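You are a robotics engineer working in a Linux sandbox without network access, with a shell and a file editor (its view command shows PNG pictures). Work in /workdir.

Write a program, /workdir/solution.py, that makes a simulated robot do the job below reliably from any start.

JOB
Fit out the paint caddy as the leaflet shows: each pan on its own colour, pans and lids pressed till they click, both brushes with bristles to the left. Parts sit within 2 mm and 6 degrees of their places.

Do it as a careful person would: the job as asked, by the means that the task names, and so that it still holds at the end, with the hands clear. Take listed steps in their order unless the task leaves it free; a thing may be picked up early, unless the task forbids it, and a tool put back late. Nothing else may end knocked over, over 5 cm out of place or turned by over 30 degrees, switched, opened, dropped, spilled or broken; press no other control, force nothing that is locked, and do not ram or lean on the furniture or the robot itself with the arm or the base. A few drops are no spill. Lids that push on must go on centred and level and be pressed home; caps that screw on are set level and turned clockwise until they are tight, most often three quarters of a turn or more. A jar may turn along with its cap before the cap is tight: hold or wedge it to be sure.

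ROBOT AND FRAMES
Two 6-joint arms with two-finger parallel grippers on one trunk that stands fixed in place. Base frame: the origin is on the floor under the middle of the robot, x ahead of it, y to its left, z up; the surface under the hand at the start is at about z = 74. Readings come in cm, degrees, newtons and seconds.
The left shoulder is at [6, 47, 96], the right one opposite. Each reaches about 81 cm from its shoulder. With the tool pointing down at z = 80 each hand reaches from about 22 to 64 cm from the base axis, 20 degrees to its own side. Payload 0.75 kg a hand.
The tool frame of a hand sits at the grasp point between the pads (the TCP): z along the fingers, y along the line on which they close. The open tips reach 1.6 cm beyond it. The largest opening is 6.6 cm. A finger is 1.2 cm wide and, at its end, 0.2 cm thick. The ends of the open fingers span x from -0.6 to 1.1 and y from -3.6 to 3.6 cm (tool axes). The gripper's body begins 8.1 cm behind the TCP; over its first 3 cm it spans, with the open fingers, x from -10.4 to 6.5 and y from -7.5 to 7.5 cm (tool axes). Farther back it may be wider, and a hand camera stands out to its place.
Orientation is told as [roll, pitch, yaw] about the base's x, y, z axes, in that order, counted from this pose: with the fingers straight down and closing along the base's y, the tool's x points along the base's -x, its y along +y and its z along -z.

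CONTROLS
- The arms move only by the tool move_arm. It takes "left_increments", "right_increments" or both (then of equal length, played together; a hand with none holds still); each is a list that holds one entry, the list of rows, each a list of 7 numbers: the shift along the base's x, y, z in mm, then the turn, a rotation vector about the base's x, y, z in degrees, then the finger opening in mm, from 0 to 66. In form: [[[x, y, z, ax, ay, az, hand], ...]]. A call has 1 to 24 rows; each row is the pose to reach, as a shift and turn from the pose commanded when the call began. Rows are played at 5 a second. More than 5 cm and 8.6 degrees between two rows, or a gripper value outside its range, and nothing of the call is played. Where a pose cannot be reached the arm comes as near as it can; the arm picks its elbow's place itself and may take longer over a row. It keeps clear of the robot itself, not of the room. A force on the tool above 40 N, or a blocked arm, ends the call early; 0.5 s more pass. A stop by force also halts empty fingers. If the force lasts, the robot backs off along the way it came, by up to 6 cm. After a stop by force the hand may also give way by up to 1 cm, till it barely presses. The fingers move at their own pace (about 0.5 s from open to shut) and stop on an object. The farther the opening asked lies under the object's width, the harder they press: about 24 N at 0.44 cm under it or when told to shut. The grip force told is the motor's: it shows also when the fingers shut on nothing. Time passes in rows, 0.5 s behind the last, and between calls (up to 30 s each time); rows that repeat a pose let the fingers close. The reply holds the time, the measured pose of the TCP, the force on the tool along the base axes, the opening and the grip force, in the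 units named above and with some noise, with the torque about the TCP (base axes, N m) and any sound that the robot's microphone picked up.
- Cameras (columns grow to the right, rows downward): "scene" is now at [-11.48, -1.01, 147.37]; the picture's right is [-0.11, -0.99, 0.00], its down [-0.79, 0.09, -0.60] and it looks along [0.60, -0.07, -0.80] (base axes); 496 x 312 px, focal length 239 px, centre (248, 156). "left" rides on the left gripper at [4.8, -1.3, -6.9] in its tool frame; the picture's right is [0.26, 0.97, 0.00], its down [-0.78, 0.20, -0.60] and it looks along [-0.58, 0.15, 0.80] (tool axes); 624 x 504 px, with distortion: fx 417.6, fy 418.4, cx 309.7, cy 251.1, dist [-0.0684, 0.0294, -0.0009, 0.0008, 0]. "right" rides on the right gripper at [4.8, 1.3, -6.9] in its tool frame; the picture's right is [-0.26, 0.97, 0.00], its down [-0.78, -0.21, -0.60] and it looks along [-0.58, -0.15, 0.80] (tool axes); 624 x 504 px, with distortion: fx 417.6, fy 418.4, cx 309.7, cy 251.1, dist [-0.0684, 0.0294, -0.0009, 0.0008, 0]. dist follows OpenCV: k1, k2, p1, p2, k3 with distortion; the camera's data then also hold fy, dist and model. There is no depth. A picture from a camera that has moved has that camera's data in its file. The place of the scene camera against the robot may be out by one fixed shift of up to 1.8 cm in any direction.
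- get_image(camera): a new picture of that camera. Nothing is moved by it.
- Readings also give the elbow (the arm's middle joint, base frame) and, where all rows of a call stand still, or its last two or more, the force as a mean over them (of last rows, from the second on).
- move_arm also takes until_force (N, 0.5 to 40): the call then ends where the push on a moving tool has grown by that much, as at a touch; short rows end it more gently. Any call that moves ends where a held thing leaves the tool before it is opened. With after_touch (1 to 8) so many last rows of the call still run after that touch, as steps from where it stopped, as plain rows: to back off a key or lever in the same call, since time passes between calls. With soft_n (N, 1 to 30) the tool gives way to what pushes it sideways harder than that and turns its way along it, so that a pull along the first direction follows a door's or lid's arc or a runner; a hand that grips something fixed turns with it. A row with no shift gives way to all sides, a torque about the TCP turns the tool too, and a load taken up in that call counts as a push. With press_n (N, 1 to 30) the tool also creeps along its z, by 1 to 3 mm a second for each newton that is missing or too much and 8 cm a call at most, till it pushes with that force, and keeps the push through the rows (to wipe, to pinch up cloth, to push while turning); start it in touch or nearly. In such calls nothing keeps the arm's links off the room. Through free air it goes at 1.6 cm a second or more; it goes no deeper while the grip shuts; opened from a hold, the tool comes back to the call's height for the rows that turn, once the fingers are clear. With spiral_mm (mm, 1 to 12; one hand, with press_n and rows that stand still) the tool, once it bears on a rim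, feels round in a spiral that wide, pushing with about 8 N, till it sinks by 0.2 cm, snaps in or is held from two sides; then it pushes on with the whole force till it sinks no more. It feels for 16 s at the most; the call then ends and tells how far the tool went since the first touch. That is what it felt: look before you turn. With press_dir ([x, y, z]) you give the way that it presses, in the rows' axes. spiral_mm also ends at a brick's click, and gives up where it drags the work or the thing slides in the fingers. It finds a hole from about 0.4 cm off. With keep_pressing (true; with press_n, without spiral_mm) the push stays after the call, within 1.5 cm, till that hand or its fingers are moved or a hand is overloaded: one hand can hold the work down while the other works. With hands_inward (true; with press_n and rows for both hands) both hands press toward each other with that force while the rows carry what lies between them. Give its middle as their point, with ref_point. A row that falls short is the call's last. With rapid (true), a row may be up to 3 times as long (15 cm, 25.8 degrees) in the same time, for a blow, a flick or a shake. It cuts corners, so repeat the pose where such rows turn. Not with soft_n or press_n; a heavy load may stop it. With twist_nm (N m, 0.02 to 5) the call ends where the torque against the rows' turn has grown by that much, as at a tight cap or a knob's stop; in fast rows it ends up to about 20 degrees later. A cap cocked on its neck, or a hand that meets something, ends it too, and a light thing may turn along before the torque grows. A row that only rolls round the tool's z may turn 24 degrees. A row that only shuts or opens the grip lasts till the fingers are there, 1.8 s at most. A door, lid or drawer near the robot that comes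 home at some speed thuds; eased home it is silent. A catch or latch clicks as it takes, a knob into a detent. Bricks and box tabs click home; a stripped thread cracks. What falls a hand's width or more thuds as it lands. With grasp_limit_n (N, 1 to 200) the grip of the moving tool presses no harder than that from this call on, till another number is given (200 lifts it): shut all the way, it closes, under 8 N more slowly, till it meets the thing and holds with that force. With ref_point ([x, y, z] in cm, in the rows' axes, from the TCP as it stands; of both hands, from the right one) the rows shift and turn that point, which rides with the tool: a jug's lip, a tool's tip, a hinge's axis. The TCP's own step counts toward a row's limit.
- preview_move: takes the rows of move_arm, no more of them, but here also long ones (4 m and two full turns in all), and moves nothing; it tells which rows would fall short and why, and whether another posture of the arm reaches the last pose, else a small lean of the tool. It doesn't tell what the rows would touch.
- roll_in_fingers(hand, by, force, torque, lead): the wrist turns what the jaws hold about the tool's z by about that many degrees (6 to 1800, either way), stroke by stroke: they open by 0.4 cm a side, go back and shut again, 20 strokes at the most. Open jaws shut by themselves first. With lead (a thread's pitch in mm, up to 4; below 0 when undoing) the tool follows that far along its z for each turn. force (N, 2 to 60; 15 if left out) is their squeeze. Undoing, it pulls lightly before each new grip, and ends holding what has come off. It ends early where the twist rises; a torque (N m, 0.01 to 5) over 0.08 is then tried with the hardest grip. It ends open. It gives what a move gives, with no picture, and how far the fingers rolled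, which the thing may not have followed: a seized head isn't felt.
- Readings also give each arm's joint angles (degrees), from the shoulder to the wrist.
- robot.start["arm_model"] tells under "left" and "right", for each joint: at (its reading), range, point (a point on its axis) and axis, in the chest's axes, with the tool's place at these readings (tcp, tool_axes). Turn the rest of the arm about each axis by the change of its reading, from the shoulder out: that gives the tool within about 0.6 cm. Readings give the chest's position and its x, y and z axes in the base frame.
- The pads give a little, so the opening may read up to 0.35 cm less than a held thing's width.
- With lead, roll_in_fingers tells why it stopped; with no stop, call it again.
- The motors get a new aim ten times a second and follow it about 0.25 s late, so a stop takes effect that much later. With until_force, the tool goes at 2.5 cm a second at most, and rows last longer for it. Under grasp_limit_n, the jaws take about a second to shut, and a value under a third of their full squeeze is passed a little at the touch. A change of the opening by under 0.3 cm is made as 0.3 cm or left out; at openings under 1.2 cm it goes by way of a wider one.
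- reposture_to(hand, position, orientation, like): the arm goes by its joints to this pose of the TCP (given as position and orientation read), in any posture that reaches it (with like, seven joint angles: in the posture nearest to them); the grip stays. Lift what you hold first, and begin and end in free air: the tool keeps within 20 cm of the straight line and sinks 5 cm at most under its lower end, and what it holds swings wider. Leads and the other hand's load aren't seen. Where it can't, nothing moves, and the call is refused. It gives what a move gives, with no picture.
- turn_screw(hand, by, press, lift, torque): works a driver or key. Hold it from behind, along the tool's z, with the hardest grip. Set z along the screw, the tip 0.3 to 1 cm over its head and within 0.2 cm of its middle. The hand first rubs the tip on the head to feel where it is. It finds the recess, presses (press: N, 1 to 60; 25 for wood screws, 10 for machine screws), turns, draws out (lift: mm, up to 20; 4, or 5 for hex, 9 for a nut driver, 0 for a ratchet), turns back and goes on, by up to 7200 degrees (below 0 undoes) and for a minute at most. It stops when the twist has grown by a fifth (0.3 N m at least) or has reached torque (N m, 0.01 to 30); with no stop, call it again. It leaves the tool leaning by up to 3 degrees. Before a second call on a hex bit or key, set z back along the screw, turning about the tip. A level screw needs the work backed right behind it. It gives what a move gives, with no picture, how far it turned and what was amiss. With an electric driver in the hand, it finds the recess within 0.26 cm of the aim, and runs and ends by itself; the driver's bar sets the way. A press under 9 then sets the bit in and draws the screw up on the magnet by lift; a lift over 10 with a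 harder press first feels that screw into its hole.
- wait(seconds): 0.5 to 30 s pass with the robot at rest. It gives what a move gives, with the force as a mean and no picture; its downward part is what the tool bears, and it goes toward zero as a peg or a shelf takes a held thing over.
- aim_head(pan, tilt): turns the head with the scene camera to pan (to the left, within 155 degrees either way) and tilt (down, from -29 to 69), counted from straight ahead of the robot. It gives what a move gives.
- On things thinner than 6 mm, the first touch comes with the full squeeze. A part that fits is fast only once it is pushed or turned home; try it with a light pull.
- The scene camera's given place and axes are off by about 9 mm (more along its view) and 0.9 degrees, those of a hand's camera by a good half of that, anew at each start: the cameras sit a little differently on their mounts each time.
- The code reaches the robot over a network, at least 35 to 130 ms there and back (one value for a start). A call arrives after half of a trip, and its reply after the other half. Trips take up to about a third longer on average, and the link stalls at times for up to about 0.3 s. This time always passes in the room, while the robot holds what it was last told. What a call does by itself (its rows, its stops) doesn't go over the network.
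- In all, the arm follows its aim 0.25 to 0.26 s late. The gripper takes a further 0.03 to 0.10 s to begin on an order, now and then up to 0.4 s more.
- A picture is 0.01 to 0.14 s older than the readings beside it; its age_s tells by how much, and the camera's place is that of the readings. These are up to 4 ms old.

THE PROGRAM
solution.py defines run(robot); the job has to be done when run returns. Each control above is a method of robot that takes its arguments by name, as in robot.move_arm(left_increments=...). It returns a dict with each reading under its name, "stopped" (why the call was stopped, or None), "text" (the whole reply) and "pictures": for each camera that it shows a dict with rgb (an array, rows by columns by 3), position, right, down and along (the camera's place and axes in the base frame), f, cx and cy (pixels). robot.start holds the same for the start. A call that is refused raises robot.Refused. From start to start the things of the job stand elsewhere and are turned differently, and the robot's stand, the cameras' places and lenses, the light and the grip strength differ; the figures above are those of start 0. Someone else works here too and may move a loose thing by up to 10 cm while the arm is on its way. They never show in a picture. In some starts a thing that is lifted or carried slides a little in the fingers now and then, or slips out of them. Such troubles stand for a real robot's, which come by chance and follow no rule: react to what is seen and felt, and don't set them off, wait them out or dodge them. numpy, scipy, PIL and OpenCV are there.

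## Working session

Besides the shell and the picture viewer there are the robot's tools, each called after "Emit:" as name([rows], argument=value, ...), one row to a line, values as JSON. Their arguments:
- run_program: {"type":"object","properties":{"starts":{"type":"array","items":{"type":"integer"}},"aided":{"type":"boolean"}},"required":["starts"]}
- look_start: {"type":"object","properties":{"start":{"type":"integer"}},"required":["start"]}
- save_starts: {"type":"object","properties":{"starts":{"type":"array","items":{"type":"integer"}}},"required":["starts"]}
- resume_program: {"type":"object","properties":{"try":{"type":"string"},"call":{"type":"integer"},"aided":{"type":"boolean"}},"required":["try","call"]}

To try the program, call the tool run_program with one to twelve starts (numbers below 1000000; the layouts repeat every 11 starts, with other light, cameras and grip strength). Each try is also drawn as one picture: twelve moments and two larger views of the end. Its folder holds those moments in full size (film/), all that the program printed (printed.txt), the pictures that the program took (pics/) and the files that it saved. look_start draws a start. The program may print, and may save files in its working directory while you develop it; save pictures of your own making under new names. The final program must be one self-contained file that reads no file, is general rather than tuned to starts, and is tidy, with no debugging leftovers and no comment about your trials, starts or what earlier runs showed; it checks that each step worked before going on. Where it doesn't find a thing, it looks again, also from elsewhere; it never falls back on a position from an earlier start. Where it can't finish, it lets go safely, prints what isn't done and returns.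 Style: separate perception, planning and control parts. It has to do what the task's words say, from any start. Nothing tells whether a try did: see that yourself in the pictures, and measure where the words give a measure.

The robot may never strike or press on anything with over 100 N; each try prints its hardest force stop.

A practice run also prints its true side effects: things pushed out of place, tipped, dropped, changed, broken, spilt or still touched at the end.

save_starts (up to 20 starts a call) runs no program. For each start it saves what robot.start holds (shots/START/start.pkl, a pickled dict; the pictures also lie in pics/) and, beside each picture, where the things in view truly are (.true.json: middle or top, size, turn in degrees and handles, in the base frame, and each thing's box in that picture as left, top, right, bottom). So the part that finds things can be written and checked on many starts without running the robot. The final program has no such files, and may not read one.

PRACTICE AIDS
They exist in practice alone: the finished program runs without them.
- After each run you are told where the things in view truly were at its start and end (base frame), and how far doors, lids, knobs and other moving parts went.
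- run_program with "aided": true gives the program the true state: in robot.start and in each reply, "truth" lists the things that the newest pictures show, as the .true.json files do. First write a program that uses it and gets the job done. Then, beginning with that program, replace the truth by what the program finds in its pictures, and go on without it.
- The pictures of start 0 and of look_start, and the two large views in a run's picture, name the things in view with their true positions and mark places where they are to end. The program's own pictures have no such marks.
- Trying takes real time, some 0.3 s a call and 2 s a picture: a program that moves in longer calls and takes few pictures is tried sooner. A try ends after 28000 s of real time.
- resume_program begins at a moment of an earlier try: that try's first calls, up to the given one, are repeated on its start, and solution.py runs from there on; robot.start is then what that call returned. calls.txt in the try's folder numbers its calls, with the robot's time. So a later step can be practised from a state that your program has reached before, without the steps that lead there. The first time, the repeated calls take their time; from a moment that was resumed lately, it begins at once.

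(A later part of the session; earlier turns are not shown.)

Emit:
run_program(starts=[2,4,6,7,8,10], aided=true)

```text
start 2: the program ran to its end; ended at 332 s after 179 calls; force stops 0; side effects: none; picture: runs/034_start2/film.png
truly, at the start (base frame, cm): paint caddy middle [56.9, 8.0, 75.6], turned -88.0 degrees; steel water cup middle [38.5, 9.4, 75.8], turned -60.0 degrees; china mixing dish middle [37.1, -34.2, 74.9], turned 136.0 degrees; pocket brush middle [63.7, -23.0, 76.0], turned -168.0 degrees; steel water cup middle [53.5, -27.0, 75.8], turned -173.0 degrees; china mixing dish middle [39.9, -12.5, 74.9], turned -137.0 degrees; pocket brush middle [68.0, -22.0, 76.0], turned -168.0 degrees; white paint pan middle [51.0, 40.9, 74.8], turned -142.0 degrees; yellow paint pan middle [31.5, 32.2, 74.8], turned -125.0 degrees; orange paint pan middle [67.5, 32.6, 74.8], turned -11.0 degrees; red paint pan middle [55.5, 29.8, 74.8], turned 36.0 degrees; pink paint pan middle [63.9, 52.8, 74.8], turned -67.0 degrees; purple paint pan middle [39.5, 19.5, 74.8], turned -28.0 degrees; blue paint pan middle [57.8, 36.5, 74.8], turned 71.0 degrees; teal paint pan middle [69.8, 41.0, 74.8], turned 167.0 degrees; green paint pan middle [41.6, 32.6, 74.8], turned 165.0 degrees
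truly, at the end (base frame, cm): paint caddy middle [34.9, 2.5, 75.6], turned -88.0 degrees; steel water cup middle [36.6, -21.1, 75.8], turned -110.0 degrees; china mixing dish middle [37.1, -34.2, 74.9], turned 136.0 degrees; pocket brush middle [63.7, -23.0, 76.0], turned -168.0 degrees; steel water cup middle [53.5, -27.0, 75.8], turned -173.0 degrees; china mixing dish middle [29.2, -21.0, 74.9], turned -104.0 degrees; pocket brush middle [68.0, -22.0, 76.0], turned -168.0 degrees; white paint pan middle [51.0, 40.9, 74.8], turned -142.0 degrees; yellow paint pan middle [31.5, 32.2, 74.8], turned -125.0 degrees; orange paint pan middle [68.1, 31.4, 74.8], turned 15.0 degrees; red paint pan middle [55.5, 29.8, 74.8], turned 36.0 degrees; pink paint pan middle [63.9, 52.8, 74.8], turned -67.0 degrees; purple paint pan middle [29.0, 25.6, 74.8], turned -44.0 degrees; blue paint pan middle [57.8, 36.5, 74.8], turned 71.0 degrees; teal paint pan middle [71.4, 42.1, 74.8], turned 137.0 degrees; green paint pan middle [41.6, 32.6, 74.8], turned 165.0 degrees
orange 50 0.7 37 TROUBLE the fingers did not close on the orange
    T [([68.1, 31.4, 74.8], 0, 15.0)] [66.98 32.73 74.  ]
teal 50 0.7 45 TROUBLE the fingers did not close on the teal
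    T [([71.4, 42.1, 74.8], 0, 137.0)] [69.16 41.2  74.  ]
gold [69.2  27.14] lean 50 0 skew 29 w 2.0 1.92 -> [57.05 43.51] []
no pinch 3.4
pinch 2.7 left lean 30 (56.33,8.13,75.80,-87.7) aim (48.79,6.16,75.80,-87.7) got (56.49,8.10,75.80,-87.9)
no pinch 1.7
home (34.27,2.50,75.80,-87.6)
Not done: white, yellow, orange, red, pink, purple, blue, teal, green, gold, brown, black, dish, dish, cup, cup, lid, lid, brush, brush

start 4: the program ran to its end; ended at 409 s after 220 calls; force stops 0; side effects: none; picture: runs/034_start4/film.png
truly, at the start (base frame, cm): paint caddy middle [55.0, 6.6, 75.6], turned -144.0 degrees; steel water cup middle [35.9, -16.9, 75.8], turned 168.0 degrees; china mixing dish middle [61.2, -25.5, 74.9], turned 18.0 degrees; pocket brush middle [67.5, -19.3, 76.0], turned 174.0 degrees; steel water cup middle [62.2, -13.9, 75.8], turned 2.0 degrees; china mixing dish middle [61.6, -40.9, 74.9], turned 108.0 degrees; pocket brush middle [71.9, -19.7, 76.0], turned 174.0 degrees; white paint pan middle [48.0, 59.9, 74.8], turned 67.0 degrees; yellow paint pan middle [38.0, 29.9, 74.8], turned -73.0 degrees; orange paint pan middle [67.1, 38.3, 74.8], turned -25.0 degrees; red paint pan middle [55.2, 28.8, 74.8], turned 7.0 degrees; pink paint pan middle [46.9, 45.0, 74.8], turned -108.0 degrees; purple paint pan middle [46.5, 25.8, 74.8], turned 94.0 degrees; blue paint pan middle [60.9, 32.6, 74.8], turned 113.0 degrees; teal paint pan middle [73.7, 45.5, 74.8], turned -55.0 degrees; green paint pan middle [44.7, 33.3, 74.8], turned -110.0 degrees
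truly, at the end (base frame, cm): paint caddy middle [33.9, 2.1, 75.6], turned -88.0 degrees; steel water cup middle [35.8, -22.7, 75.8], turned 177.0 degrees; china mixing dish middle [53.9, -27.2, 74.9], turned 35.0 degrees; pocket brush middle [67.5, -19.3, 76.0], turned 174.0 degrees; steel water cup middle [55.3, -34.5, 75.8], turned -60.0 degrees; china mixing dish middle [61.6, -40.9, 74.9], turned 108.0 degrees; pocket brush middle [71.9, -19.7, 76.0], turned 174.0 degrees; white paint pan middle [48.0, 59.9, 74.8], turned 67.0 degrees; yellow paint pan middle [38.0, 29.9, 74.8], turned -73.0 degrees; orange paint pan middle [56.7, 46.5, 74.8], turned -9.0 degrees; red paint pan middle [55.2, 28.8, 74.8], turned 7.0 degrees; pink paint pan middle [46.9, 45.0, 74.8], turned -108.0 degrees; purple paint pan middle [46.5, 25.8, 74.8], turned 94.0 degrees; green paint pan middle [44.7, 33.3, 74.8], turned -110.0 degrees; gold paint pan middle [51.1, 37.7, 74.8], turned 110.0 degrees; brown paint pan middle [36.7, 40.5, 74.8], turned 35.0 degrees
gold [64.1  26.86] lean 47 0 skew 21 w 2.0 1.93 -> [51.09 37.54] []
orange [67.55 38.35] lean 47 0 skew 21 w 3.2 3.56 -> [57.03 46.45] [([56.7, 46.5, 74.8], 0)]
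teal 44 0.7 37 TROUBLE the fingers did not close on the teal
    T [([75.0, 45.4, 74.8], 0, -65.0)] [74.02 45.41 74.  ]
dish [ 61.47 -25.5 ] lean 50 0 skew 0 w 3.94 3.87 -> [ 54.07 -27.08] [([53.9, -27.2, 74.9], 0)]
cup [ 62.43 -13.87] lean 47 0.7 skew 0 w 3.98 3.78 -> [ 55.53 -34.45] [([55.3, -34.5, 75.8], 0)]
pinch 1.7 left lean 30 (55.31,6.67,75.80,-144.6) aim (47.63,4.79,75.80,-144.6) got (48.58,5.57,75.80,-143.5)
pinch 3.4 right lean 30 (48.58,5.57,75.80,-143.5) aim (41.48,3.50,75.80,-143.5) got (42.68,2.74,75.80,-145.9)
pinch 2.7 right lean 30 (42.68,2.74,75.80,-145.9) aim (37.10,2.20,75.80,-138.9) got (38.71,1.41,75.80,-147.8)
home (34.19,2.16,75.80,-88.1)
Not done: white, yellow, orange, red, pink, purple, blue, teal, green, gold, brown, black, dish, dish, cup, cup, lid, lid, brush, brush

start 6: the program ran to its end; ended at 445 s after 221 calls; force stops 0; side effects: none; picture: runs/034_start6/film.png
truly, at the start (base frame, cm): paint caddy middle [55.3, 1.1, 75.6], turned -6.0 degrees; steel water cup middle [67.1, -38.9, 75.8], turned 162.0 degrees; china mixing dish middle [66.2, -26.3, 74.9], turned 137.0 degrees; pocket brush middle [72.0, -26.3, 76.0], turned 177.0 degrees; steel water cup middle [56.1, -18.6, 75.8], turned 78.0 degrees; china mixing dish middle [64.1, -48.1, 74.9], turned -113.0 degrees; pocket brush middle [76.4, -26.5, 76.0], turned 177.0 degrees; white paint pan middle [43.5, 47.1, 74.8], turned 145.0 degrees; yellow paint pan middle [32.9, 33.0, 74.8], turned -106.0 degrees; orange paint pan middle [53.6, 30.4, 74.8], turned -123.0 degrees; red paint pan middle [59.4, 18.9, 74.8], turned 108.0 degrees; pink paint pan middle [62.9, 45.7, 74.8], turned 74.0 degrees; purple paint pan middle [32.1, 12.6, 74.8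], turned 28.0 degrees; blue paint pan middle [53.9, 21.5, 74.8], turned 94.0 degrees; teal paint pan middle [63.8, 27.3, 74.8], turned 139.0 degrees; green paint pan middle [39.1, 24.6, 74.8], turned 71.0 degrees
truly, at the end (base frame, cm): paint caddy middle [33.4, 2.5, 75.6], turned -89.0 degrees; steel water cup middle [57.0, -38.2, 75.8], turned 103.0 degrees; china mixing dish middle [54.0, -27.9, 74.9], turned 140.0 degrees; pocket brush middle [72.0, -26.3, 76.0], turned 177.0 degrees; steel water cup middle [56.1, -18.6, 75.8], turned 78.0 degrees; china mixing dish middle [64.1, -48.1, 74.9], turned -113.0 degrees; pocket brush middle [76.4, -26.5, 76.0], turned 177.0 degrees; white paint pan middle [43.5, 47.1, 74.8], turned 145.0 degrees; yellow paint pan middle [32.9, 33.0, 74.8], turned -106.0 degrees; orange paint pan middle [53.6, 30.4, 74.8], turned -123.0 degrees; red paint pan middle [45.5, 29.0, 74.8], turned 97.0 degrees; pink paint pan middle [56.1, 43.9, 74.8], turned 55.0 degrees; purple paint pan middle [27.7, 25.6, 74.8], turned 47.0 degrees; blue paint pan middle [53.9, 21.5, 74.8], turned 94.0 degrees; teal paint pan middle [64.4, 27.7, 74.8], turned 122.0 degrees; green paint pan middle [39.1, 24.6, 74.8], turned 71.0 degrees
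pink [64.21 44.97] lean 47 0 skew 29 w 2.0 1.94 -> [56.96 43.46] [([56.1, 43.9, 74.8], 0)]
red [60.11 18.18] lean 47 0 skew 29 w 2.0 1.9 -> [46.58 28.52] [([45.5, 29.0, 74.8], 0)]
teal 44 0.7 45 TROUBLE the fingers did not close on the teal
    T [([64.4, 27.7, 74.8], 0, 122.0)] [64.78 26.54 74.  ]
gold [69.98 20.22] lean 44 0.7 skew 37 w 2.0 1.94 -> [56.96 35.97] []
cup [ 67.01 -39.51] lean 50 0.7 skew 0 w 3.98 3.83 -> [ 56.96 -38.94] [([57.0, -38.2, 75.8], 0)]
dish [ 66.26 -26.91] lean 50 0 skew 0 w 3.94 3.93 -> [ 54.03 -28.54] [([54.0, -27.9, 74.9], 0)]
pinch 2.7 left lean 30 (55.65,0.43,75.80,-7.2) aim (47.85,1.17,75.80,-7.2) got (49.42,2.54,75.80,-4.5)
no pinch 1.7
pinch 3.4 left lean 30 (49.42,2.54,75.80,-4.5) aim (41.86,2.33,75.80,-4.5) got (42.49,2.77,75.80,-4.0)
home (33.82,2.16,75.80,-90.2)
Not done: white, yellow, orange, red, pink, purple, blue, teal, green, gold, brown, black, dish, dish, cup, cup, lid, lid, brush, brush

start 7: the program ran to its end; ended at 507 s after 261 calls; force stops 0; side effects: none; picture: runs/034_start7/film.png
truly, at the start (base frame, cm): paint caddy middle [55.1, -8.7, 75.6], turned 91.0 degrees; steel water cup middle [70.2, -23.7, 75.8], turned 44.0 degrees; china mixing dish middle [34.1, -37.4, 74.9], turned 84.0 degrees; pocket brush middle [61.1, -37.0, 76.0], turned 176.0 degrees; steel water cup middle [32.9, -11.6, 75.8], turned -121.0 degrees; china mixing dish middle [72.2, -54.4, 74.9], turned -156.0 degrees; pocket brush middle [65.5, -37.2, 76.0], turned 176.0 degrees; white paint pan middle [53.3, 33.0, 74.8], turned -120.0 degrees; yellow paint pan middle [44.9, 28.5, 74.8], turned -60.0 degrees; orange paint pan middle [63.2, 25.2, 74.8], turned -9.0 degrees; red paint pan middle [51.7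, 12.4, 74.8], turned -102.0 degrees; pink paint pan middle [61.4, 33.0, 74.8], turned -48.0 degrees; purple paint pan middle [41.6, 10.5, 74.8], turned 91.0 degrees; blue paint pan middle [57.7, 18.8, 74.8], turned -104.0 degrees; teal paint pan middle [72.5, 29.0, 74.8], turned 168.0 degrees; green paint pan middle [45.6, 16.4, 74.8], turned 173.0 degrees
truly, at the end (base frame, cm): paint caddy middle [34.9, 2.3, 75.6], turned -87.0 degrees; steel water cup middle [52.9, -31.5, 75.8], turned 28.0 degrees; china mixing dish middle [34.1, -37.4, 74.9], turned 84.0 degrees; pocket brush middle [61.1, -37.0, 76.0], turned 176.0 degrees; steel water cup middle [27.1, -21.0, 75.8], turned -139.0 degrees; china mixing dish middle [57.2, -54.1, 74.9], turned 143.0 degrees; pocket brush middle [65.5, -37.2, 76.0], turned 176.0 degrees; white paint pan middle [53.3, 33.0, 74.8], turned -120.0 degrees; yellow paint pan middle [44.9, 28.5, 74.8], turned -60.0 degrees; orange paint pan middle [57.2, 46.7, 74.8], turned -77.0 degrees; red paint pan middle [54.3, 21.0, 74.8], turned -118.0 degrees; pink paint pan middle [61.4, 33.0, 74.8], turned -48.0 degrees; purple paint pan middle [37.8, 26.9, 74.8], turned 57.0 degrees; blue paint pan middle [57.2, 39.0, 74.8], turned -41.0 degrees; teal paint pan middle [49.6, 46.7, 74.8], turned 129.0 degrees; green paint pan middle [30.2, 27.0, 74.8], turned 140.0 degrees
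blue [57.59 18.83] lean 47 0 skew 8 w 3.2 3.1 -> [57.01 38.93] [([57.2, 39.0, 74.8], 0)]
orange [63.23 25.14] lean 50 0 skew 45 w 3.2 3.52 -> [57.11 46.55] [([57.2, 46.7, 74.8], 0)]
gold [59.46 13.86] lean 50 0.7 skew 37 w 2.0 1.89 -> [57.12 26.96] []
teal [72.49 29.04] lean 50 0 skew 21 w 3.2 3.55 -> [49.6 46.5] [([49.6, 46.7, 74.8], 0)]
dish [ 72.14 -54.25] lean 47 0 skew 0 w 3.94 3.9 -> [ 57.12 -54.03] [([57.2, -54.1, 74.9], 0)]
cup [ 69.98 -23.6 ] lean 44 0.7 skew 0 w 3.98 3.78 -> [ 52.69 -31.49] [([52.9, -31.5, 75.8], 0)]
pinch 3.4 right lean 30 (54.87,-8.62,75.80,90.9) aim (48.11,-4.50,75.80,90.9) got (48.45,-4.68,75.80,92.4)
pinch 2.7 left lean 30 (48.45,-4.68,75.80,92.4) aim (41.98,-0.75,75.80,92.4) got (42.13,-0.59,75.80,91.4)
pinch 1.7 left lean 30 (42.13,-0.59,75.80,91.4) aim (37.12,2.20,75.80,98.2) got (37.83,2.59,75.80,97.9)
home (34.63,2.32,75.80,-86.4)
Not done: white, yellow, orange, red, pink, purple, blue, teal, green, gold, brown, black, dish, dish, cup, cup, lid, lid, brush, brush

start 8: the program ran to its end; ended at 340 s after 180 calls; force stops 0; side effects: none; picture: runs/034_start8/film.png
truly, at the start (base frame, cm): paint caddy middle [60.4, 2.0, 75.6], turned -88.0 degrees; steel water cup middle [41.3, -19.9, 75.8], turned 157.0 degrees; china mixing dish middle [52.3, -21.1, 74.9], turned 46.0 degrees; pocket brush middle [70.1, -30.9, 76.0], turned -178.0 degrees; steel water cup middle [43.0, -8.5, 75.8], turned 121.0 degrees; china mixing dish middle [41.0, -29.6, 74.9], turned -77.0 degrees; pocket brush middle [74.5, -30.7, 76.0], turned -178.0 degrees; white paint pan middle [48.8, 42.8, 74.8], turned 46.0 degrees; yellow paint pan middle [42.1, 33.9, 74.8], turned 111.0 degrees; orange paint pan middle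 [59.6, 29.0, 74.8], turned 102.0 degrees; red paint pan middle [46.2, 14.4, 74.8], turned -139.0 degrees; purple paint pan middle [37.1, 23.0, 74.8], turned -134.0 degrees; blue paint pan middle [47.7, 23.1, 74.8], turned -171.0 degrees; teal paint pan middle [66.3, 39.6, 74.8], turned -112.0 degrees; green paint pan middle [52.6, 22.9, 74.8], turned -106.0 degrees; gold paint pan middle [66.2, 26.6, 74.8], turned 158.0 degrees
truly, at the end (base frame, cm): paint caddy middle [33.5, 2.9, 75.6], turned -93.0 degrees; steel water cup middle [41.3, -19.9, 75.8], turned 157.0 degrees; china mixing dish middle [52.3, -21.1, 74.9], turned 46.0 degrees; pocket brush middle [70.1, -30.9, 76.0], turned -178.0 degrees; steel water cup middle [32.8, -20.8, 75.8], turned 165.0 degrees; china mixing dish middle [41.0, -29.6, 74.9], turned -77.0 degrees; pocket brush middle [74.5, -30.7, 76.0], turned -178.0 degrees; white paint pan middle [48.8, 42.8, 74.8], turned 46.0 degrees; yellow paint pan middle [42.1, 33.9, 74.8], turned 111.0 degrees; orange paint pan middle [59.6, 29.0, 74.8], turned 102.0 degrees; red paint pan middle [48.6, 30.7, 74.8], turned -111.0 degrees; pink paint pan middle [61.1, 44.3, 74.8], turned 155.0 degrees; purple paint pan middle [37.1, 23.0, 74.8], turned -134.0 degrees; blue paint pan middle [47.7, 23.1, 74.8], turned -171.0 degrees; teal paint pan middle [53.5, 36.1, 74.8], turned -138.0 degrees; green paint pan middle [52.6, 22.9, 74.8], turned -106.0 degrees
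teal [67.06 38.85] lean 47 0.7 skew 21 w 2.0 1.91 -> [54.06 36.01] [([53.5, 36.1, 74.8], 0)]
gold 47 0.7 45 TROUBLE the fingers did not close on the gold
    T [] [66.85 25.88 74.  ]
pinch 1.7 right lean 30 (60.91,1.24,75.80,-88.6) aim (53.13,1.52,75.80,-88.6) got (54.82,1.06,75.80,-98.8)
no pinch 2.7
pinch 3.4 right lean 30 (54.82,1.06,75.80,-98.8) aim (47.14,1.48,75.80,-98.8) got (47.43,0.96,75.80,-100.0)
home (34.02,2.30,75.80,-93.7)
Not done: white, yellow, orange, red, pink, purple, blue, teal, green, gold, brown, black, dish, dish, cup, cup, lid, lid, brush, brush

start 10: the program ran to its end; ended at 359 s after 200 calls; force stops 0; side effects: none; picture: runs/034_start10/film.png
truly, at the start (base frame, cm): paint caddy middle [51.3, -2.5, 75.6], turned -2.0 degrees; steel water cup middle [41.4, -35.2, 75.8], turned -26.0 degrees; china mixing dish middle [28.3, -28.6, 74.9], turned 115.0 degrees; pocket brush middle [61.0, -35.0, 76.0], turned -172.0 degrees; steel water cup middle [66.7, -20.1, 75.8], turned 33.0 degrees; china mixing dish middle [75.0, -36.1, 74.9], turned -142.0 degrees; pocket brush middle [65.3, -34.3, 76.0], turned -172.0 degrees; white paint pan middle [53.2, 48.4, 74.8], turned -40.0 degrees; yellow paint pan middle [34.3, 32.1, 74.8], turned 162.0 degrees; orange paint pan middle [57.1, 30.5, 74.8], turned -132.0 degrees; red paint pan middle [55.6, 12.4, 74.8], turned -79.0 degrees; pink paint pan middle [56.2, 40.4, 74.8], turned 120.0 degrees; purple paint pan middle [41.6, 18.6, 74.8], turned 22.0 degrees; blue paint pan middle [51.0, 25.1, 74.8], turned -29.0 degrees; teal paint pan middle [74.1, 27.9, 74.8], turned -62.0 degrees; green paint pan middle [36.0, 14.8, 74.8], turned -43.0 degrees
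truly, at the end (base frame, cm): paint caddy middle [33.4, 2.0, 75.6], turned -89.0 degrees; steel water cup middle [41.4, -35.2, 75.8], turned -26.0 degrees; china mixing dish middle [28.3, -28.6, 74.9], turned 115.0 degrees; pocket brush middle [61.0, -35.0, 76.0], turned -172.0 degrees; steel water cup middle [48.6, -20.2, 75.8], turned 25.0 degrees; china mixing dish middle [75.0, -36.1, 74.9], turned -142.0 degrees; pocket brush middle [65.3, -34.3, 76.0], turned -172.0 degrees; white paint pan middle [53.2, 48.4, 74.8], turned -40.0 degrees; yellow paint pan middle [34.3, 32.1, 74.8], turned 162.0 degrees; orange paint pan middle [57.1, 30.5, 74.8], turned -132.0 degrees; red paint pan middle [43.5, 28.1, 74.8], turned -146.0 degrees; pink paint pan middle [56.2, 40.4, 74.8], turned 120.0 degrees; purple paint pan middle [41.9, 35.8, 74.8], turned 72.0 degrees; blue paint pan middle [51.0, 25.1, 74.8], turned -29.0 degrees; teal paint pan middle [50.7, 34.7, 74.8], turned -136.0 degrees; green paint pan middle [28.1, 25.4, 74.8], turned -45.0 degrees
red [55.99 12.74] lean 50 0 skew 8 w 2.0 1.89 -> [43.74 28.35] [([43.5, 28.1, 74.8], 0)]
teal [74.51 28.4 ] lean 47 0 skew 21 w 2.0 1.91 -> [51.12 34.59] [([50.7, 34.7, 74.8], 0)]
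cup [ 67.71 -19.2 ] lean 44 0.7 skew 0 w 3.98 3.82 -> [ 49.49 -19.61] [([48.6, -20.2, 75.8], 0)]
no pinch 1.7
pinch 2.7 left lean 30 (51.87,-1.81,75.80,-2.0) aim (44.50,0.20,75.80,-2.0) got (45.81,1.15,75.80,1.8)
pinch 3.4 left lean 30 (45.81,1.15,75.80,1.8) aim (38.10,2.08,75.80,1.8) got (39.98,3.01,75.80,5.6)
home (33.92,2.12,75.80,-88.6)
Not done: white, yellow, orange, red, pink, purple, blue, teal, green, gold, brown, black, dish, dish, cup, cup, lid, lid, brush, brush
```

```bash
cd /workdir && ls -la && cat tmp/mock1.txt | tail -80 && wc -l src/* && cat build.sh
```

```text
total 48
drwxr-xr-x   9 agent agent 4096 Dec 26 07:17 .
drwxr-xr-x  22 root  root  4096 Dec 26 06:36 ..
-rwxr-xr-x   1 agent agent   58 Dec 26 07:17 build.sh
drwxr-xr-x   3 agent agent 4096 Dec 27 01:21 dev
drwxr-xr-x   2 agent agent 4096 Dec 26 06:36 pics
drwxr-xr-x 129 agent agent 4096 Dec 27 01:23 runs
drwxr-xr-x  33 agent agent 4096 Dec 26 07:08 shots
-rw-r--r--   1 agent agent 2432 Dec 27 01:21 solution.py
drwxr-xr-x   2 agent agent 4096 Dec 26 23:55 src
drwxr-xr-x   3 agent agent 4096 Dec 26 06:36 start0
drwxr-xr-x   7 agent agent 4096 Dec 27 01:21 tmp
60 ['Giving up: stuck dish', 'Not done: dish'] [] picks 27 drags 1 ['dish', 'dish', 'dish'] [('dish', [78.1, -36.2], 123, 7.4, np.float64(72.9))]
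67 ['resort gold [66.2  5. ] lean 47 skew 15 9.5', 'The caddy is fitted out.'] [] picks 27 drags 1 [] []
72 ['resort black [74.  19.9] lean 47 skew 29 11.2', 'The caddy is fitted out.'] [] picks 30 drags 1 [] []
74 ['resort gold [68.8  9.2] lean 47 skew 0 7.6', 'Giving up: stuck dish', 'Not done: dish'] [] picks 25 drags 1 ['dish', 'dish', 'dish'] [('dish', [74.9, -20.7], 28, 5.4, np.float64(73.7))]
77 ['resort gold [71.5 14.5] lean 47 skew 0 7.6', 'The caddy is fitted out.'] [] picks 26 drags 1 [] []
80 ['Trying again: the left arm cannot reach [47.7 28.6 76.2]', 'Giving up: no red shows anywhere', 'Not done: red'] [] picks 29 drags 1 [] []
101 ['Giving up: stuck dish', 'Not done: dish'] [] picks 27 drags 1 ['dish', 'dish', 'dish'] [('dish', [77.6, -32.2], -13, 10.9, np.float64(73.1))]
106 ['resort orange [70.3 12. ] lean 44 skew 29 10.6', 'The caddy is fitted out.'] [] picks 29 drags 1 [] []
108 ['resort pink [79.5 39. ] lean 50 skew 8 9.3', 'The caddy is fitted out.'] [] picks 26 drags 1 [] []
110 ['Trying again: the left arm cannot reach [53.6 30.1 76.1]', 'Giving up: no orange shows anywhere', 'Not done: orange'] [] picks 27 drags 1 [] []
114 ['resort teal [74.6 21.2] lean 47 skew 0 7.6', 'The caddy is fitted out.'] [] picks 29 drags 1 [] []
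115 ['resort pink [78.  43.7] lean 44 skew 29 8.5', 'The caddy is fitted out.'] [] picks 24 drags 1 [] []
117 ['resort gold [72.6 15.1] lean 47 skew 21 10.2', 'The caddy is fitted out.'] [] picks 31 drags 1 [] []
118 ['Trying again: the left arm cannot reach [53.6 30.1 76.1]', 'Giving up: no orange shows anywhere', 'resort cup [68.7 -7.9] lean 47 skew 0 7.6', 'Not done: orange'] [] picks 26 drags 1 [] []
119 ['resort gold [71.5 15.5] lean 47 skew 37 10.1', 'The caddy is fitted out.'] [] picks 27 drags 1 [] []
120 ['resort orange [74.4 19.6] lean 47 skew 29 11.2', 'The caddy is fitted out.'] [] picks 27 drags 1 [] []
123 ['resort gold [69.7 10.5] lean 47 skew 29 11.2', 'The caddy is fitted out.'] [] picks 28 drags 1 [] []
133 ['resort orange [76.5 34.9] lean 44 skew 37 9.5', 'Giving up: stuck lid', 'Not done: lid'] [] picks 27 drags 1 ['lid', 'lid', 'lid'] [('lid', [75.8, -36.4], -122, 18.9, np.float64(70.6))]
141 ['The caddy is fitted out.'] [('swept cup', np.float64(0.5), 0)] picks 26 drags 1 [] []
144 ['resort gold [69.7 13.4] lean 47 skew 29 9.1', 'The caddy is fitted out.'] [] picks 31 drags 2 [] []
145 ['resort gold [66.8  6.3] lean 47 skew 15 9.5', 'The caddy is fitted out.'] [] picks 27 drags 1 [] []
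163 ['Giving up: stuck teal', 'Giving up: stuck brush', 'Not done: teal, brush'] [] picks 27 drags 1 ['teal', 'teal', 'teal'] [('teal', [77.0, 26.3], -19, 11.6, np.float64(74.0)), ('brush', [79.7, -40.1], 114, 10.8, np.float64(74.0))]
166 ['Giving up: stuck brush', 'Not done: brush'] [] picks 27 drags 1 ['brush', 'brush', 'brush'] [('brush', [79.4, -41.9], 117, 16.0, np.float64(73.6))]
174 ['Giving up: stuck brush', 'Not done: brush'] [] picks 24 drags 1 ['brush', 'brush', 'brush'] [('brush', [77.4, -30.9], 115, 21.1, np.float64(73.1))]
178 ['resort teal [75.2 22. ] lean 47 skew 8 8.6', 'The caddy is fitted out.'] [] picks 29 drags 1 [] []
179 ['resort pink [78.5 43.9] lean 47 skew 29 9.1', 'resort cup [70.7 12.2] lean 47 skew 0 7.6', 'Giving up: stuck brush', 'Not done: brush'] [] picks 25 drags 1 ['brush', 'brush', 'brush'] [('brush', [75.7, -23.7], 116, 16.8, np.float64(73.5))]
189 ['resort pink [74.6 21.5] lean 50 skew 37 13.0', 'The caddy is fitted out.'] [] picks 29 drags 1 [] []
bad 11 of 140 picks 25.807142857142857
   100 src/a_head.py
   316 src/b_shapes.py
   225 src/c_view.py
   121 src/d_caddy.py
   294 src/e_parts.py
   263 src/f_arm.py
   104 src/g_views.py
   346 src/h_plan.py
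   252 src/i_hand.py
   336 src/j_job.py
  2357 total
#!/bin/bash
cd /workdir; cat src/[a-z]_*.py > dev/core.py
```

```bash
cd /workdir && cp tmp/solution_033.py solution.py && cat src/h_plan.py
```

```text
# ======================================================================================
# Planning: grips, free spots and the caddy's way
# ======================================================================================

TIP = np.array([0.3, 0.0, 1.6])         # the middle between the fingertips
TIP_HEIGHT = {"cup": 1.3, "lid": 0.3}   # above a part's underside
USUAL_TIP_HEIGHT = 0.9
HEADROOM = 2.2                          # between what the hand carries and the highest thing
HOVER = 8.0
APPROACH = (0, 1.5, 4, HOVER)
LEANS = (0, 8, 15, 21, 26, 30, 34, 38, 41, 44)
SKEWS = (0, -8, 8, -15, 15, -21, 21)    # between the fingers and a pan's sides
FAR_LEANS = ((44, 0.7), (47, 0), (47, 0.7), (50, 0), (50, 0.7))     # lean, and how far the tips stay short of the middle
FAR_SKEWS = (-29, 29, -37, 37, -45, 45)
LAST_RESORT = 100.0                     # the cost of a grip or pinch that is used only where no other will do
HOME = (33.7, 2.2, -90.0)               # where the left arm reaches all slots, and the right one the wells and clips
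SHORT_DRAG = 9                          # steps of the caddy's way
CADDY_FRICTION = 9.0                    # N
FRICTION_RADIUS = 12.0
PLATFORM = np.array([(-30.0, -70.0, 60.0), (17.0, 70.0, 84.0)])


def box_distance(points, frame, box):
    local = carry(inverse(frame), points)
    return np.linalg.norm(np.maximum(np.maximum(box[0] - local, local - box[1]), 0), axis=-1)


def part_distance(points, part):
    if part.kind == "brush":
        return box_distance(points, part.pose, np.array([(-7.5, -2.6, -2.0), (7.5, 2.6, 0.6)]))
    if part.kind not in ROUND:
        return box_distance(points, part.pose, body_of(part.kind))
    radius, height, _ = ROUND[part.kind]
    local = points - part.place
    return np.hypot(np.maximum(np.hypot(local[..., 0], local[..., 1]) - radius, 0), np.maximum(local[..., 2] - height, 0))


class World:
    """What the pictures have shown: the caddy, the leaflet, the loose parts and the places that are filled."""

    def __init__(self):
        self.caddy = self.leaflet = None
        self.leaflet_margin = 1.0
        self.parts, self.filled = [], []

    def note(self, found):
        for part in found:
            old = [other for other in self.parts if other.overlaps(part)]
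            nearer = [other for other in old if other.distance < 0.7 * part.distance and np.linalg.norm(other.place - part.place) < 1]
            if part.perched or not (nearer or any(other.perched for other in old)):
                self.parts = [other for other in self.parts if other not in old] + [part]

    def forget(self, part):
        self.parts = [other for other in self.parts if other is not part]

    def known(self):
        """The loose parts and those that are in their places."""
        return self.parts + [Part(place.kind, self.caddy @ place.pose) for place in self.filled]

    def off_fixtures(self, points):
        """How far the points lie from the robot's platform and from the leaflet."""
        distance = box_distance(points, np.eye(4), PLATFORM)
        if self.leaflet is not None:
            width, height, lean = LEAFLET
            sheet = np.array([(0, -width / 2, 0), (height, width / 2, height)])
            leant = self.leaflet @ pose(rotation=turn([0, lean, 0]))
            distance = np.minimum(distance, box_distance(points, leant, sheet) - self.leaflet_margin)
        return distance

    def off_things(self, points, but=()):
        """How far the points lie from all that stands on the table, the caddy left out."""
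        middle = points.mean(0)
        span = np.linalg.norm(points - middle, axis=1).max() + 15
        near = [part for part in self.parts if part not in but and np.linalg.norm(part.place - middle) < span]
        return np.min([self.off_fixtures(points)] + [part_distance(points, part) for part in near], axis=0)

    def clearance(self, points, but=()):
        board = np.array([(*-BOARD, -BOARD_THICK), (*BOARD, 0)])
        clips = [CLIP_BOX + (x + along, y, 0) for x, y in CLIPS for along in (-3, 3)]
        boxes = [board] + clips + [place.box for place in self.filled]
        return min(self.off_things(points, but).min(), *(box_distance(points, self.caddy, box).min() for box in boxes))

    def skyline(self):
        return max([TABLE_Z + ROUND["cup"][1]] + [CADDY_Z + place.box[1, 2] for place in self.filled])


@dataclass
class Grip:
    """A way to take a part: the tool's pose, the part's pose in the tool's frame and its width between the fingers."""
    arm: Arm
    tool: np.ndarray
    held: np.ndarray
    width: float
    cost: float = 0.0
    skew: float = 0.0
    margin: float = 1.6

    @property
    def opening(self):
        return min(self.width + self.margin, WIDE_OPEN)

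    def backed(self, distance):
        return self.tool @ pose((0, 0, -distance))


def leaning(frame, tip, pitch, roll=0.0):
    """The tool with its tips at this point of a frame, facing along its x and leaning forward and to the left."""
    return frame @ pose(tip, turn([roll, 0, 0]) @ turn([0, -pitch, 0]) @ TOOL_DOWN) @ pose(-TIP)


def stretch(arm, tool):
    """How far the wrist lies from the shoulder."""
    return np.linalg.norm(tool[:3, 3] - WRIST_TO_TOOL * tool[:3, 2] - arm.chain.shoulder)


def strain(arm, tool):
    """A cost for a pose that stretches the arm, twists its wrist or turns the hand far from how it is."""
    yaw = yaw_of(tool[:3, :3] @ TOOL_DOWN)
    return (max(stretch(arm, tool) - 55, 0) ** 2 / 8 + (wrapped(yaw - bearing_from(arm, tool[:3, 3])) / 100) ** 4
            + abs(wrapped(yaw - yaw_of(arm.pose[:3, :3] @ TOOL_DOWN))) / 400)


def standing_grips(arm, part, final):
    """Grips on a part that stands upright. A final one suits putting it in; the rest only moving it."""
    if part.kind in ROUND:
        ways = [(bearing_from(arm, part.place) + swing, 0, 2 * ROUND[part.kind][0]) for swing in range(-150, 151, 15)]
    else:
        ways = [(yaw_of(part.pose) + 90 * quarter + skew, skew, 2 * PAN[1 - quarter % 2])
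                for quarter in range(0, 4, 1 + final) for skew in ((0,) if final else SKEWS + FAR_SKEWS)]
    leans = [(0, 0)] if final else [*product((*LEANS, -10, -20), [0]), *FAR_LEANS]
    for yaw, skew, width in ways:
        frame = part.pose @ flat_pose(0, 0, 0, yaw - yaw_of(part.pose))
        turned = flat_pose(0, 0, 0, 0 if part.kind in ROUND or width > 3 else 90)
        for pitch, short in leans:
            sine = np.sin(np.radians(pitch))
            height = max(TIP_HEIGHT.get(part.kind, USUAL_TIP_HEIGHT if final else 0.7), 0.25 + 0.55 * abs(sine))
            tool = leaning(frame, (0.3 * sine - short, 0, height), pitch)
            cost = (pitch / 20) ** 2 + abs(skew) / 8 + 3 * short + LAST_RESORT * (skew in FAR_SKEWS or (pitch, short) in FAR_LEANS)
            margin = 1.6 + max(abs(skew) - SKEWS[-1], 0) / 15 * (width < 3)
            yield Grip(arm, tool, inverse(tool) @ frame @ turned, width, cost, abs(skew), margin)


def brush_grips(arm, part):
    slope = np.degrees(np.arcsin(part.pose[2, 0]))
    frame = flat_pose(*part.place, yaw_of(part.pose)) @ pose(rotation=turn([0, -slope, 0]))
    deepest = min(0.45, part.place[2] - TABLE_Z - 0.28)
    for pitch, roll, side, less in product(LEANS[1:-3], LEANS, (1, -1), (0, 0.15, 0.3)[:3 if part.perched else 1]):
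        tool = leaning(frame, (-0.2, 0, 0), pitch, side * roll) @ pose((0, 0, deepest - less))
        held = inverse(tool) @ frame @ pose(rotation=turn([side * roll, 0, 0]))
        yield Grip(arm, tool, held, 1.1, (pitch / 20) ** 2 + (roll / 22) ** 2 + 25 * less, margin=1.6 - roll / 80)


def seated_grip(arm, kind, lying):
    """The plain grip on a part that lies at this pose in or on its place."""
    frame = flat_pose(*lying[:3, 3], yaw_of(lying))
    if kind == "brush":
        tool = leaning(frame, (-0.2, 0, 0), LEANS[1]) @ pose((0, 0, 0.45))
    else:
        tool = leaning(frame, (0, 0, TIP_HEIGHT.get(kind, USUAL_TIP_HEIGHT)), 0)
    return Grip(arm, tool, inverse(tool) @ frame, 2 * body_of(kind)[1, 1], margin=1.2)


def best_grip(arms, part, world, final):
    """The easiest grip for which an arm has reach and room, or None."""
    if part.kind == "brush":
        grips = [grip for arm in arms for grip in brush_grips(arm, part)]
    else:
        grips = [grip for arm in arms for grip in standing_grips(arm, part, final)]
    but = [other for other in world.parts if other is part or other.kind == part.kind == "brush"]
    rated = [(grip.cost + strain(grip.arm, grip.tool), k) for k, grip in enumerate(grips) if stretch(grip.arm, grip.tool) < 59.6]
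    best = (np.inf, None)
    for cost, k in sorted(rated):
        if cost >= best[0]:
            break
        grip = grips[k]
        points = hand_points(grip.opening)
        if carry(grip.tool, points)[:, 2].min() < TABLE_Z + 0.05:
            continue
        room = min(world.clearance(carry(grip.backed(back), points), but) for back in APPROACH)
        room = min(room, carry(grip.tool, points[points[:, 2] < -3])[:, 2].min() - TABLE_Z - 0.5)
        cost += 3 * max(1.2 - room, 0) ** 2
        angles = grip.arm.chain.posture(grip.tool) if room > 0.2 else None
        if angles is not None and grip.arm.reaches(grip.backed(HOVER)):
            best = min(best, (cost + max(angles[SHOULDER] - 66, 0) ** 2 / 4, grip), key=lambda item: item[0])
    return best[1]


def blockers(arms, part, world):
    """The loose parts that stand in the way of the grip that this one could be taken with if it stood alone."""
    alone = copy.copy(world)
    alone.parts = [other for other in world.parts if other is part or other.kind == "brush"]
    grip = best_grip(arms, part, alone, False)
    if grip is None:
        return []
    points = np.concatenate([carry(grip.backed(back), hand_points(grip.opening)) for back in APPROACH])
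    return [other for other in world.parts if other not in alone.parts and part_distance(points, other).min() < 0.5]


def lifted(arm, tool, rise):
    """The pose raised by this much, and drawn in toward the shoulder where the arm would not reach it."""
    inward = unit(arm.chain.shoulder - tool[:3, 3]) * (1, 1, 0)
    options = [shifted(tool, rise * UP + step * inward) for step in (0, 0.5, 1, 2)]
    return next((option for option in options if arm.reaches(option)), tool)


def route(arm, world, goal, points):
    """Stops on the way to a goal that keep these points of the hand and its load over the things and off the fixtures."""
    def lacking(tool):
        return max(world.skyline() + HEADROOM - carry(tool, points)[:, 2].min(), 0)

    ends = [arm.pose, goal]
    first, last = (lifted(arm, end, lacking(end)) for end in ends)
    dip = max(lacking(arm.chain.forward(angles)) for angles in arm.path_to(last, arm.angles_for(first), 4.2))
    first, last = (lifted(arm, end, dip) for end in (first, last))
    before = [first] * int(first[2, 3] > ends[0][2, 3] + 0.3)
    after = [last] * int(last[2, 3] > goal[2, 3] + 0.3) + [goal]
    needed = min(2.0, *(world.off_fixtures(carry(end, points)).min() - 0.2 for end in ends))
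    path = arm.path_through(before + after)
    middle = arm.chain.forward(path[len(path) // 2])
    detours = [shifted(middle, shift) for shift in ((-7, 0, 2), (7, 0, 5), (-14, 0, 5), (12, 0, 10))]
    options = []
    for stops in [before + after] + [before + [detour] + after for detour in detours if arm.reaches(detour)]:
        room = min(world.off_fixtures(carry(arm.chain.forward(angles), points)).min() for angles in arm.path_through(stops))
        if room >= needed:
            return stops
        options.append((room, stops))
    return max(options, key=lambda option: option[0])[1]


def caddy_way(caddy):
    """Poses, a small step apart, that draw the caddy in to where it has room, turn it, and draw it home."""
    start = np.r_[caddy[:2, 3], yaw_of(caddy)]
    end = np.r_[HOME[:2], start[2] + wrapped(HOME[2] - start[2])]
    spread = np.abs(heading(np.linspace(start[2], end[2], 30))[:, :2]) @ BOARD
    pivot = (max(HOME[0], PLATFORM[1, 0] + 2.0 + spread.max()), HOME[1])
    stops = [start, np.r_[pivot, start[2]], np.r_[pivot, end[2]], end]
    steps = [step for a, b in zip(stops, stops[1:])
             for step in np.linspace(a, b, int(np.linalg.norm((b - a) / (1, 1, 3.5))) + 2)[1:]]
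    return [flat_pose(x, y, CADDY_Z, yaw) for x, y, yaw in steps]


def is_home(caddy, slack=1.0):
    return np.linalg.norm(caddy[:2, 3] - HOME[:2]) < 1.2 * slack and abs(wrapped(yaw_of(caddy) - HOME[2])) < 4 * slack


def off_way(way, points):
    return np.min([off_caddy(step, points) for step in way], axis=0)


def parts_in_way(world):
    """The loose parts that the caddy would sweep up, or that would lie hard against it at home."""
    way = caddy_way(world.caddy)
    return [part for part in world.parts if part.perched or part.kind != "brush"
            and (off_way(way, part.place) < min(3.6, off_caddy(world.caddy, part.place) - 0.3) or off_caddy(way[-1], part.place) < 4.2)]


def free_spot(grip, part, final_arm, world, way):
    """The tool's pose for setting a gripped part down where it has room and the final arm reaches it well, or better; or None."""
    points = table_points((27, -57), (63, 59), 1.5)
    reach, own_reach = (np.linalg.norm((points - arm.chain.shoulder)[:, :2], axis=1) for arm in (final_arm, grip.arm))
    farthest = np.clip(np.linalg.norm((part.place - final_arm.chain.shoulder)[:2]) - 6, 58, 69)
    room = np.minimum(world.off_things(points, [part]), off_way(way, points) - 1)
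    cost = np.linalg.norm(points - part.place, axis=1) / 15 + np.maximum(5.5 - room, 0) + np.maximum(reach - 52, 0) / 3
    free = np.flatnonzero((room > 3.8) & (reach > 31) & (reach < farthest) & (own_reach < 73))
    hand, height = hand_points(grip.opening), RACK_Z if part.kind == "brush" else TABLE_Z
    taken = inverse(part.pose) @ grip.tool
    for k, swing in product(free[np.argsort(cost[free])], (0, -30, 30)):
        yaw = bearing_from(grip.arm, points[k]) + swing - yaw_of(taken[:3, :3] @ TOOL_DOWN)
        tool = flat_pose(*points[k, :2], height, yaw) @ taken
        if (stretch(grip.arm, tool) < 59 and world.clearance(carry(tool, hand), [part]) > 1
                and grip.arm.reaches(tool) and grip.arm.reaches(shifted(tool, 5 * UP))):
            return tool
    return None


@dataclass
class Pinch:
    """The tool's pose, in the caddy's frame, with the fingertips in two recesses, and the width of what lies between them.

    Only a firm one can turn the caddy; the others serve to draw it a little nearer.
    """
    tool: np.ndarray
    width: float
    firm: bool
    cost: float

    @property
    def opening(self):
        return self.width + 1.9


def pinches(filled):
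    """The ways to pinch the caddy. Firm are those in two slots that have a third between them."""
    for pair in combinations([place for place in PLACES if place.buried > 0 and place not in filled], 2):
        ends = np.array([place.pose[:2, 3] for place in pair])
        apart = np.abs(ends[1] - ends[0])
        axis, slots = apart.argmax(), pair[0].kind in SLOTS
        width = apart[axis] - 2 * (SLOT[axis] if slots else WELL_RADIUS)
        if apart.min() > 0.01 or not 1.5 < width < 4:
            continue
        firm = slots and axis == 0
        for yaw, pitch in product((0, 180) if axis else (90, -90), (0, 10, 20, 30)):
            depth = RECESS - 0.5 * np.sin(np.radians(pitch))
            tool = leaning(flat_pose(*ends.mean(0), 0, yaw), (0, 0, -depth), pitch)
            if all(box_distance(hand_points(width + 1.9), inverse(tool), place.box).min() > 0.2 for place in filled):
                yield Pinch(tool, width, firm, pitch / 10 + np.linalg.norm(ends.mean(0)) / 2 + LAST_RESORT * (not firm))


def drag_path(arm, world, tool, way):
    """The arm's joint angles for as much of the way as it can follow with the tool at this pose in the caddy's frame."""
    path, hand = [], hand_points(6.0)
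    for step in way:
        angles = arm.chain.posture(step @ tool) if stretch(arm, step @ tool) < 59.2 else None
        if angles is None or (path and np.abs(angles - path[-1]).max() > 30) or world.off_things(carry(step @ tool, hand)).min() < 0.5:
            break
        path.append(angles)
    return path


def best_drag(arms, world):
    """The arm and the pinch that take the caddy farthest along its way in one go."""
    whole, rated = [world.caddy] + caddy_way(world.caddy), []
    for arm, pinch in product(arms, pinches(world.filled)):
        way = whole if pinch.firm else whole[:SHORT_DRAG]
        steps = next((k for k, step in enumerate(way) if stretch(arm, step @ pinch.tool) > 59.2), len(way))
        rated.append((pinch.cost - steps, steps, arm, pinch))
    best = (np.inf, None)
    for bound, most, arm, pinch in sorted(rated, key=lambda item: item[0]):
        if bound >= best[0]:
            break
        path = drag_path(arm, world, pinch.tool, whole[:most])
        if len(path) > 2 and arm.reaches(world.caddy @ pinch.tool @ pose((0, 0, -HOVER))):
            cost = bound + most - len(path) + max(abs(path[-1][ROLL]) - 120, 0) / 15
            best = min(best, (cost, (arm, pinch)), key=lambda item: item[0])
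    return best[1]


def drag_loads(way, count):
    """The force and torque that friction on the table asks for at each step of the way."""
    steps = np.array([gap(a, b) for a, b in zip(way, way[1:count])])
    slides = unit(np.c_[steps[:, :2], np.radians(steps[:, 5]) * FRICTION_RADIUS]) * CADDY_FRICTION
    loads = np.zeros((count, 6))
    loads[1:, [0, 1, 5]] = slides * (1, 1, FRICTION_RADIUS / 100)
    return loads
```

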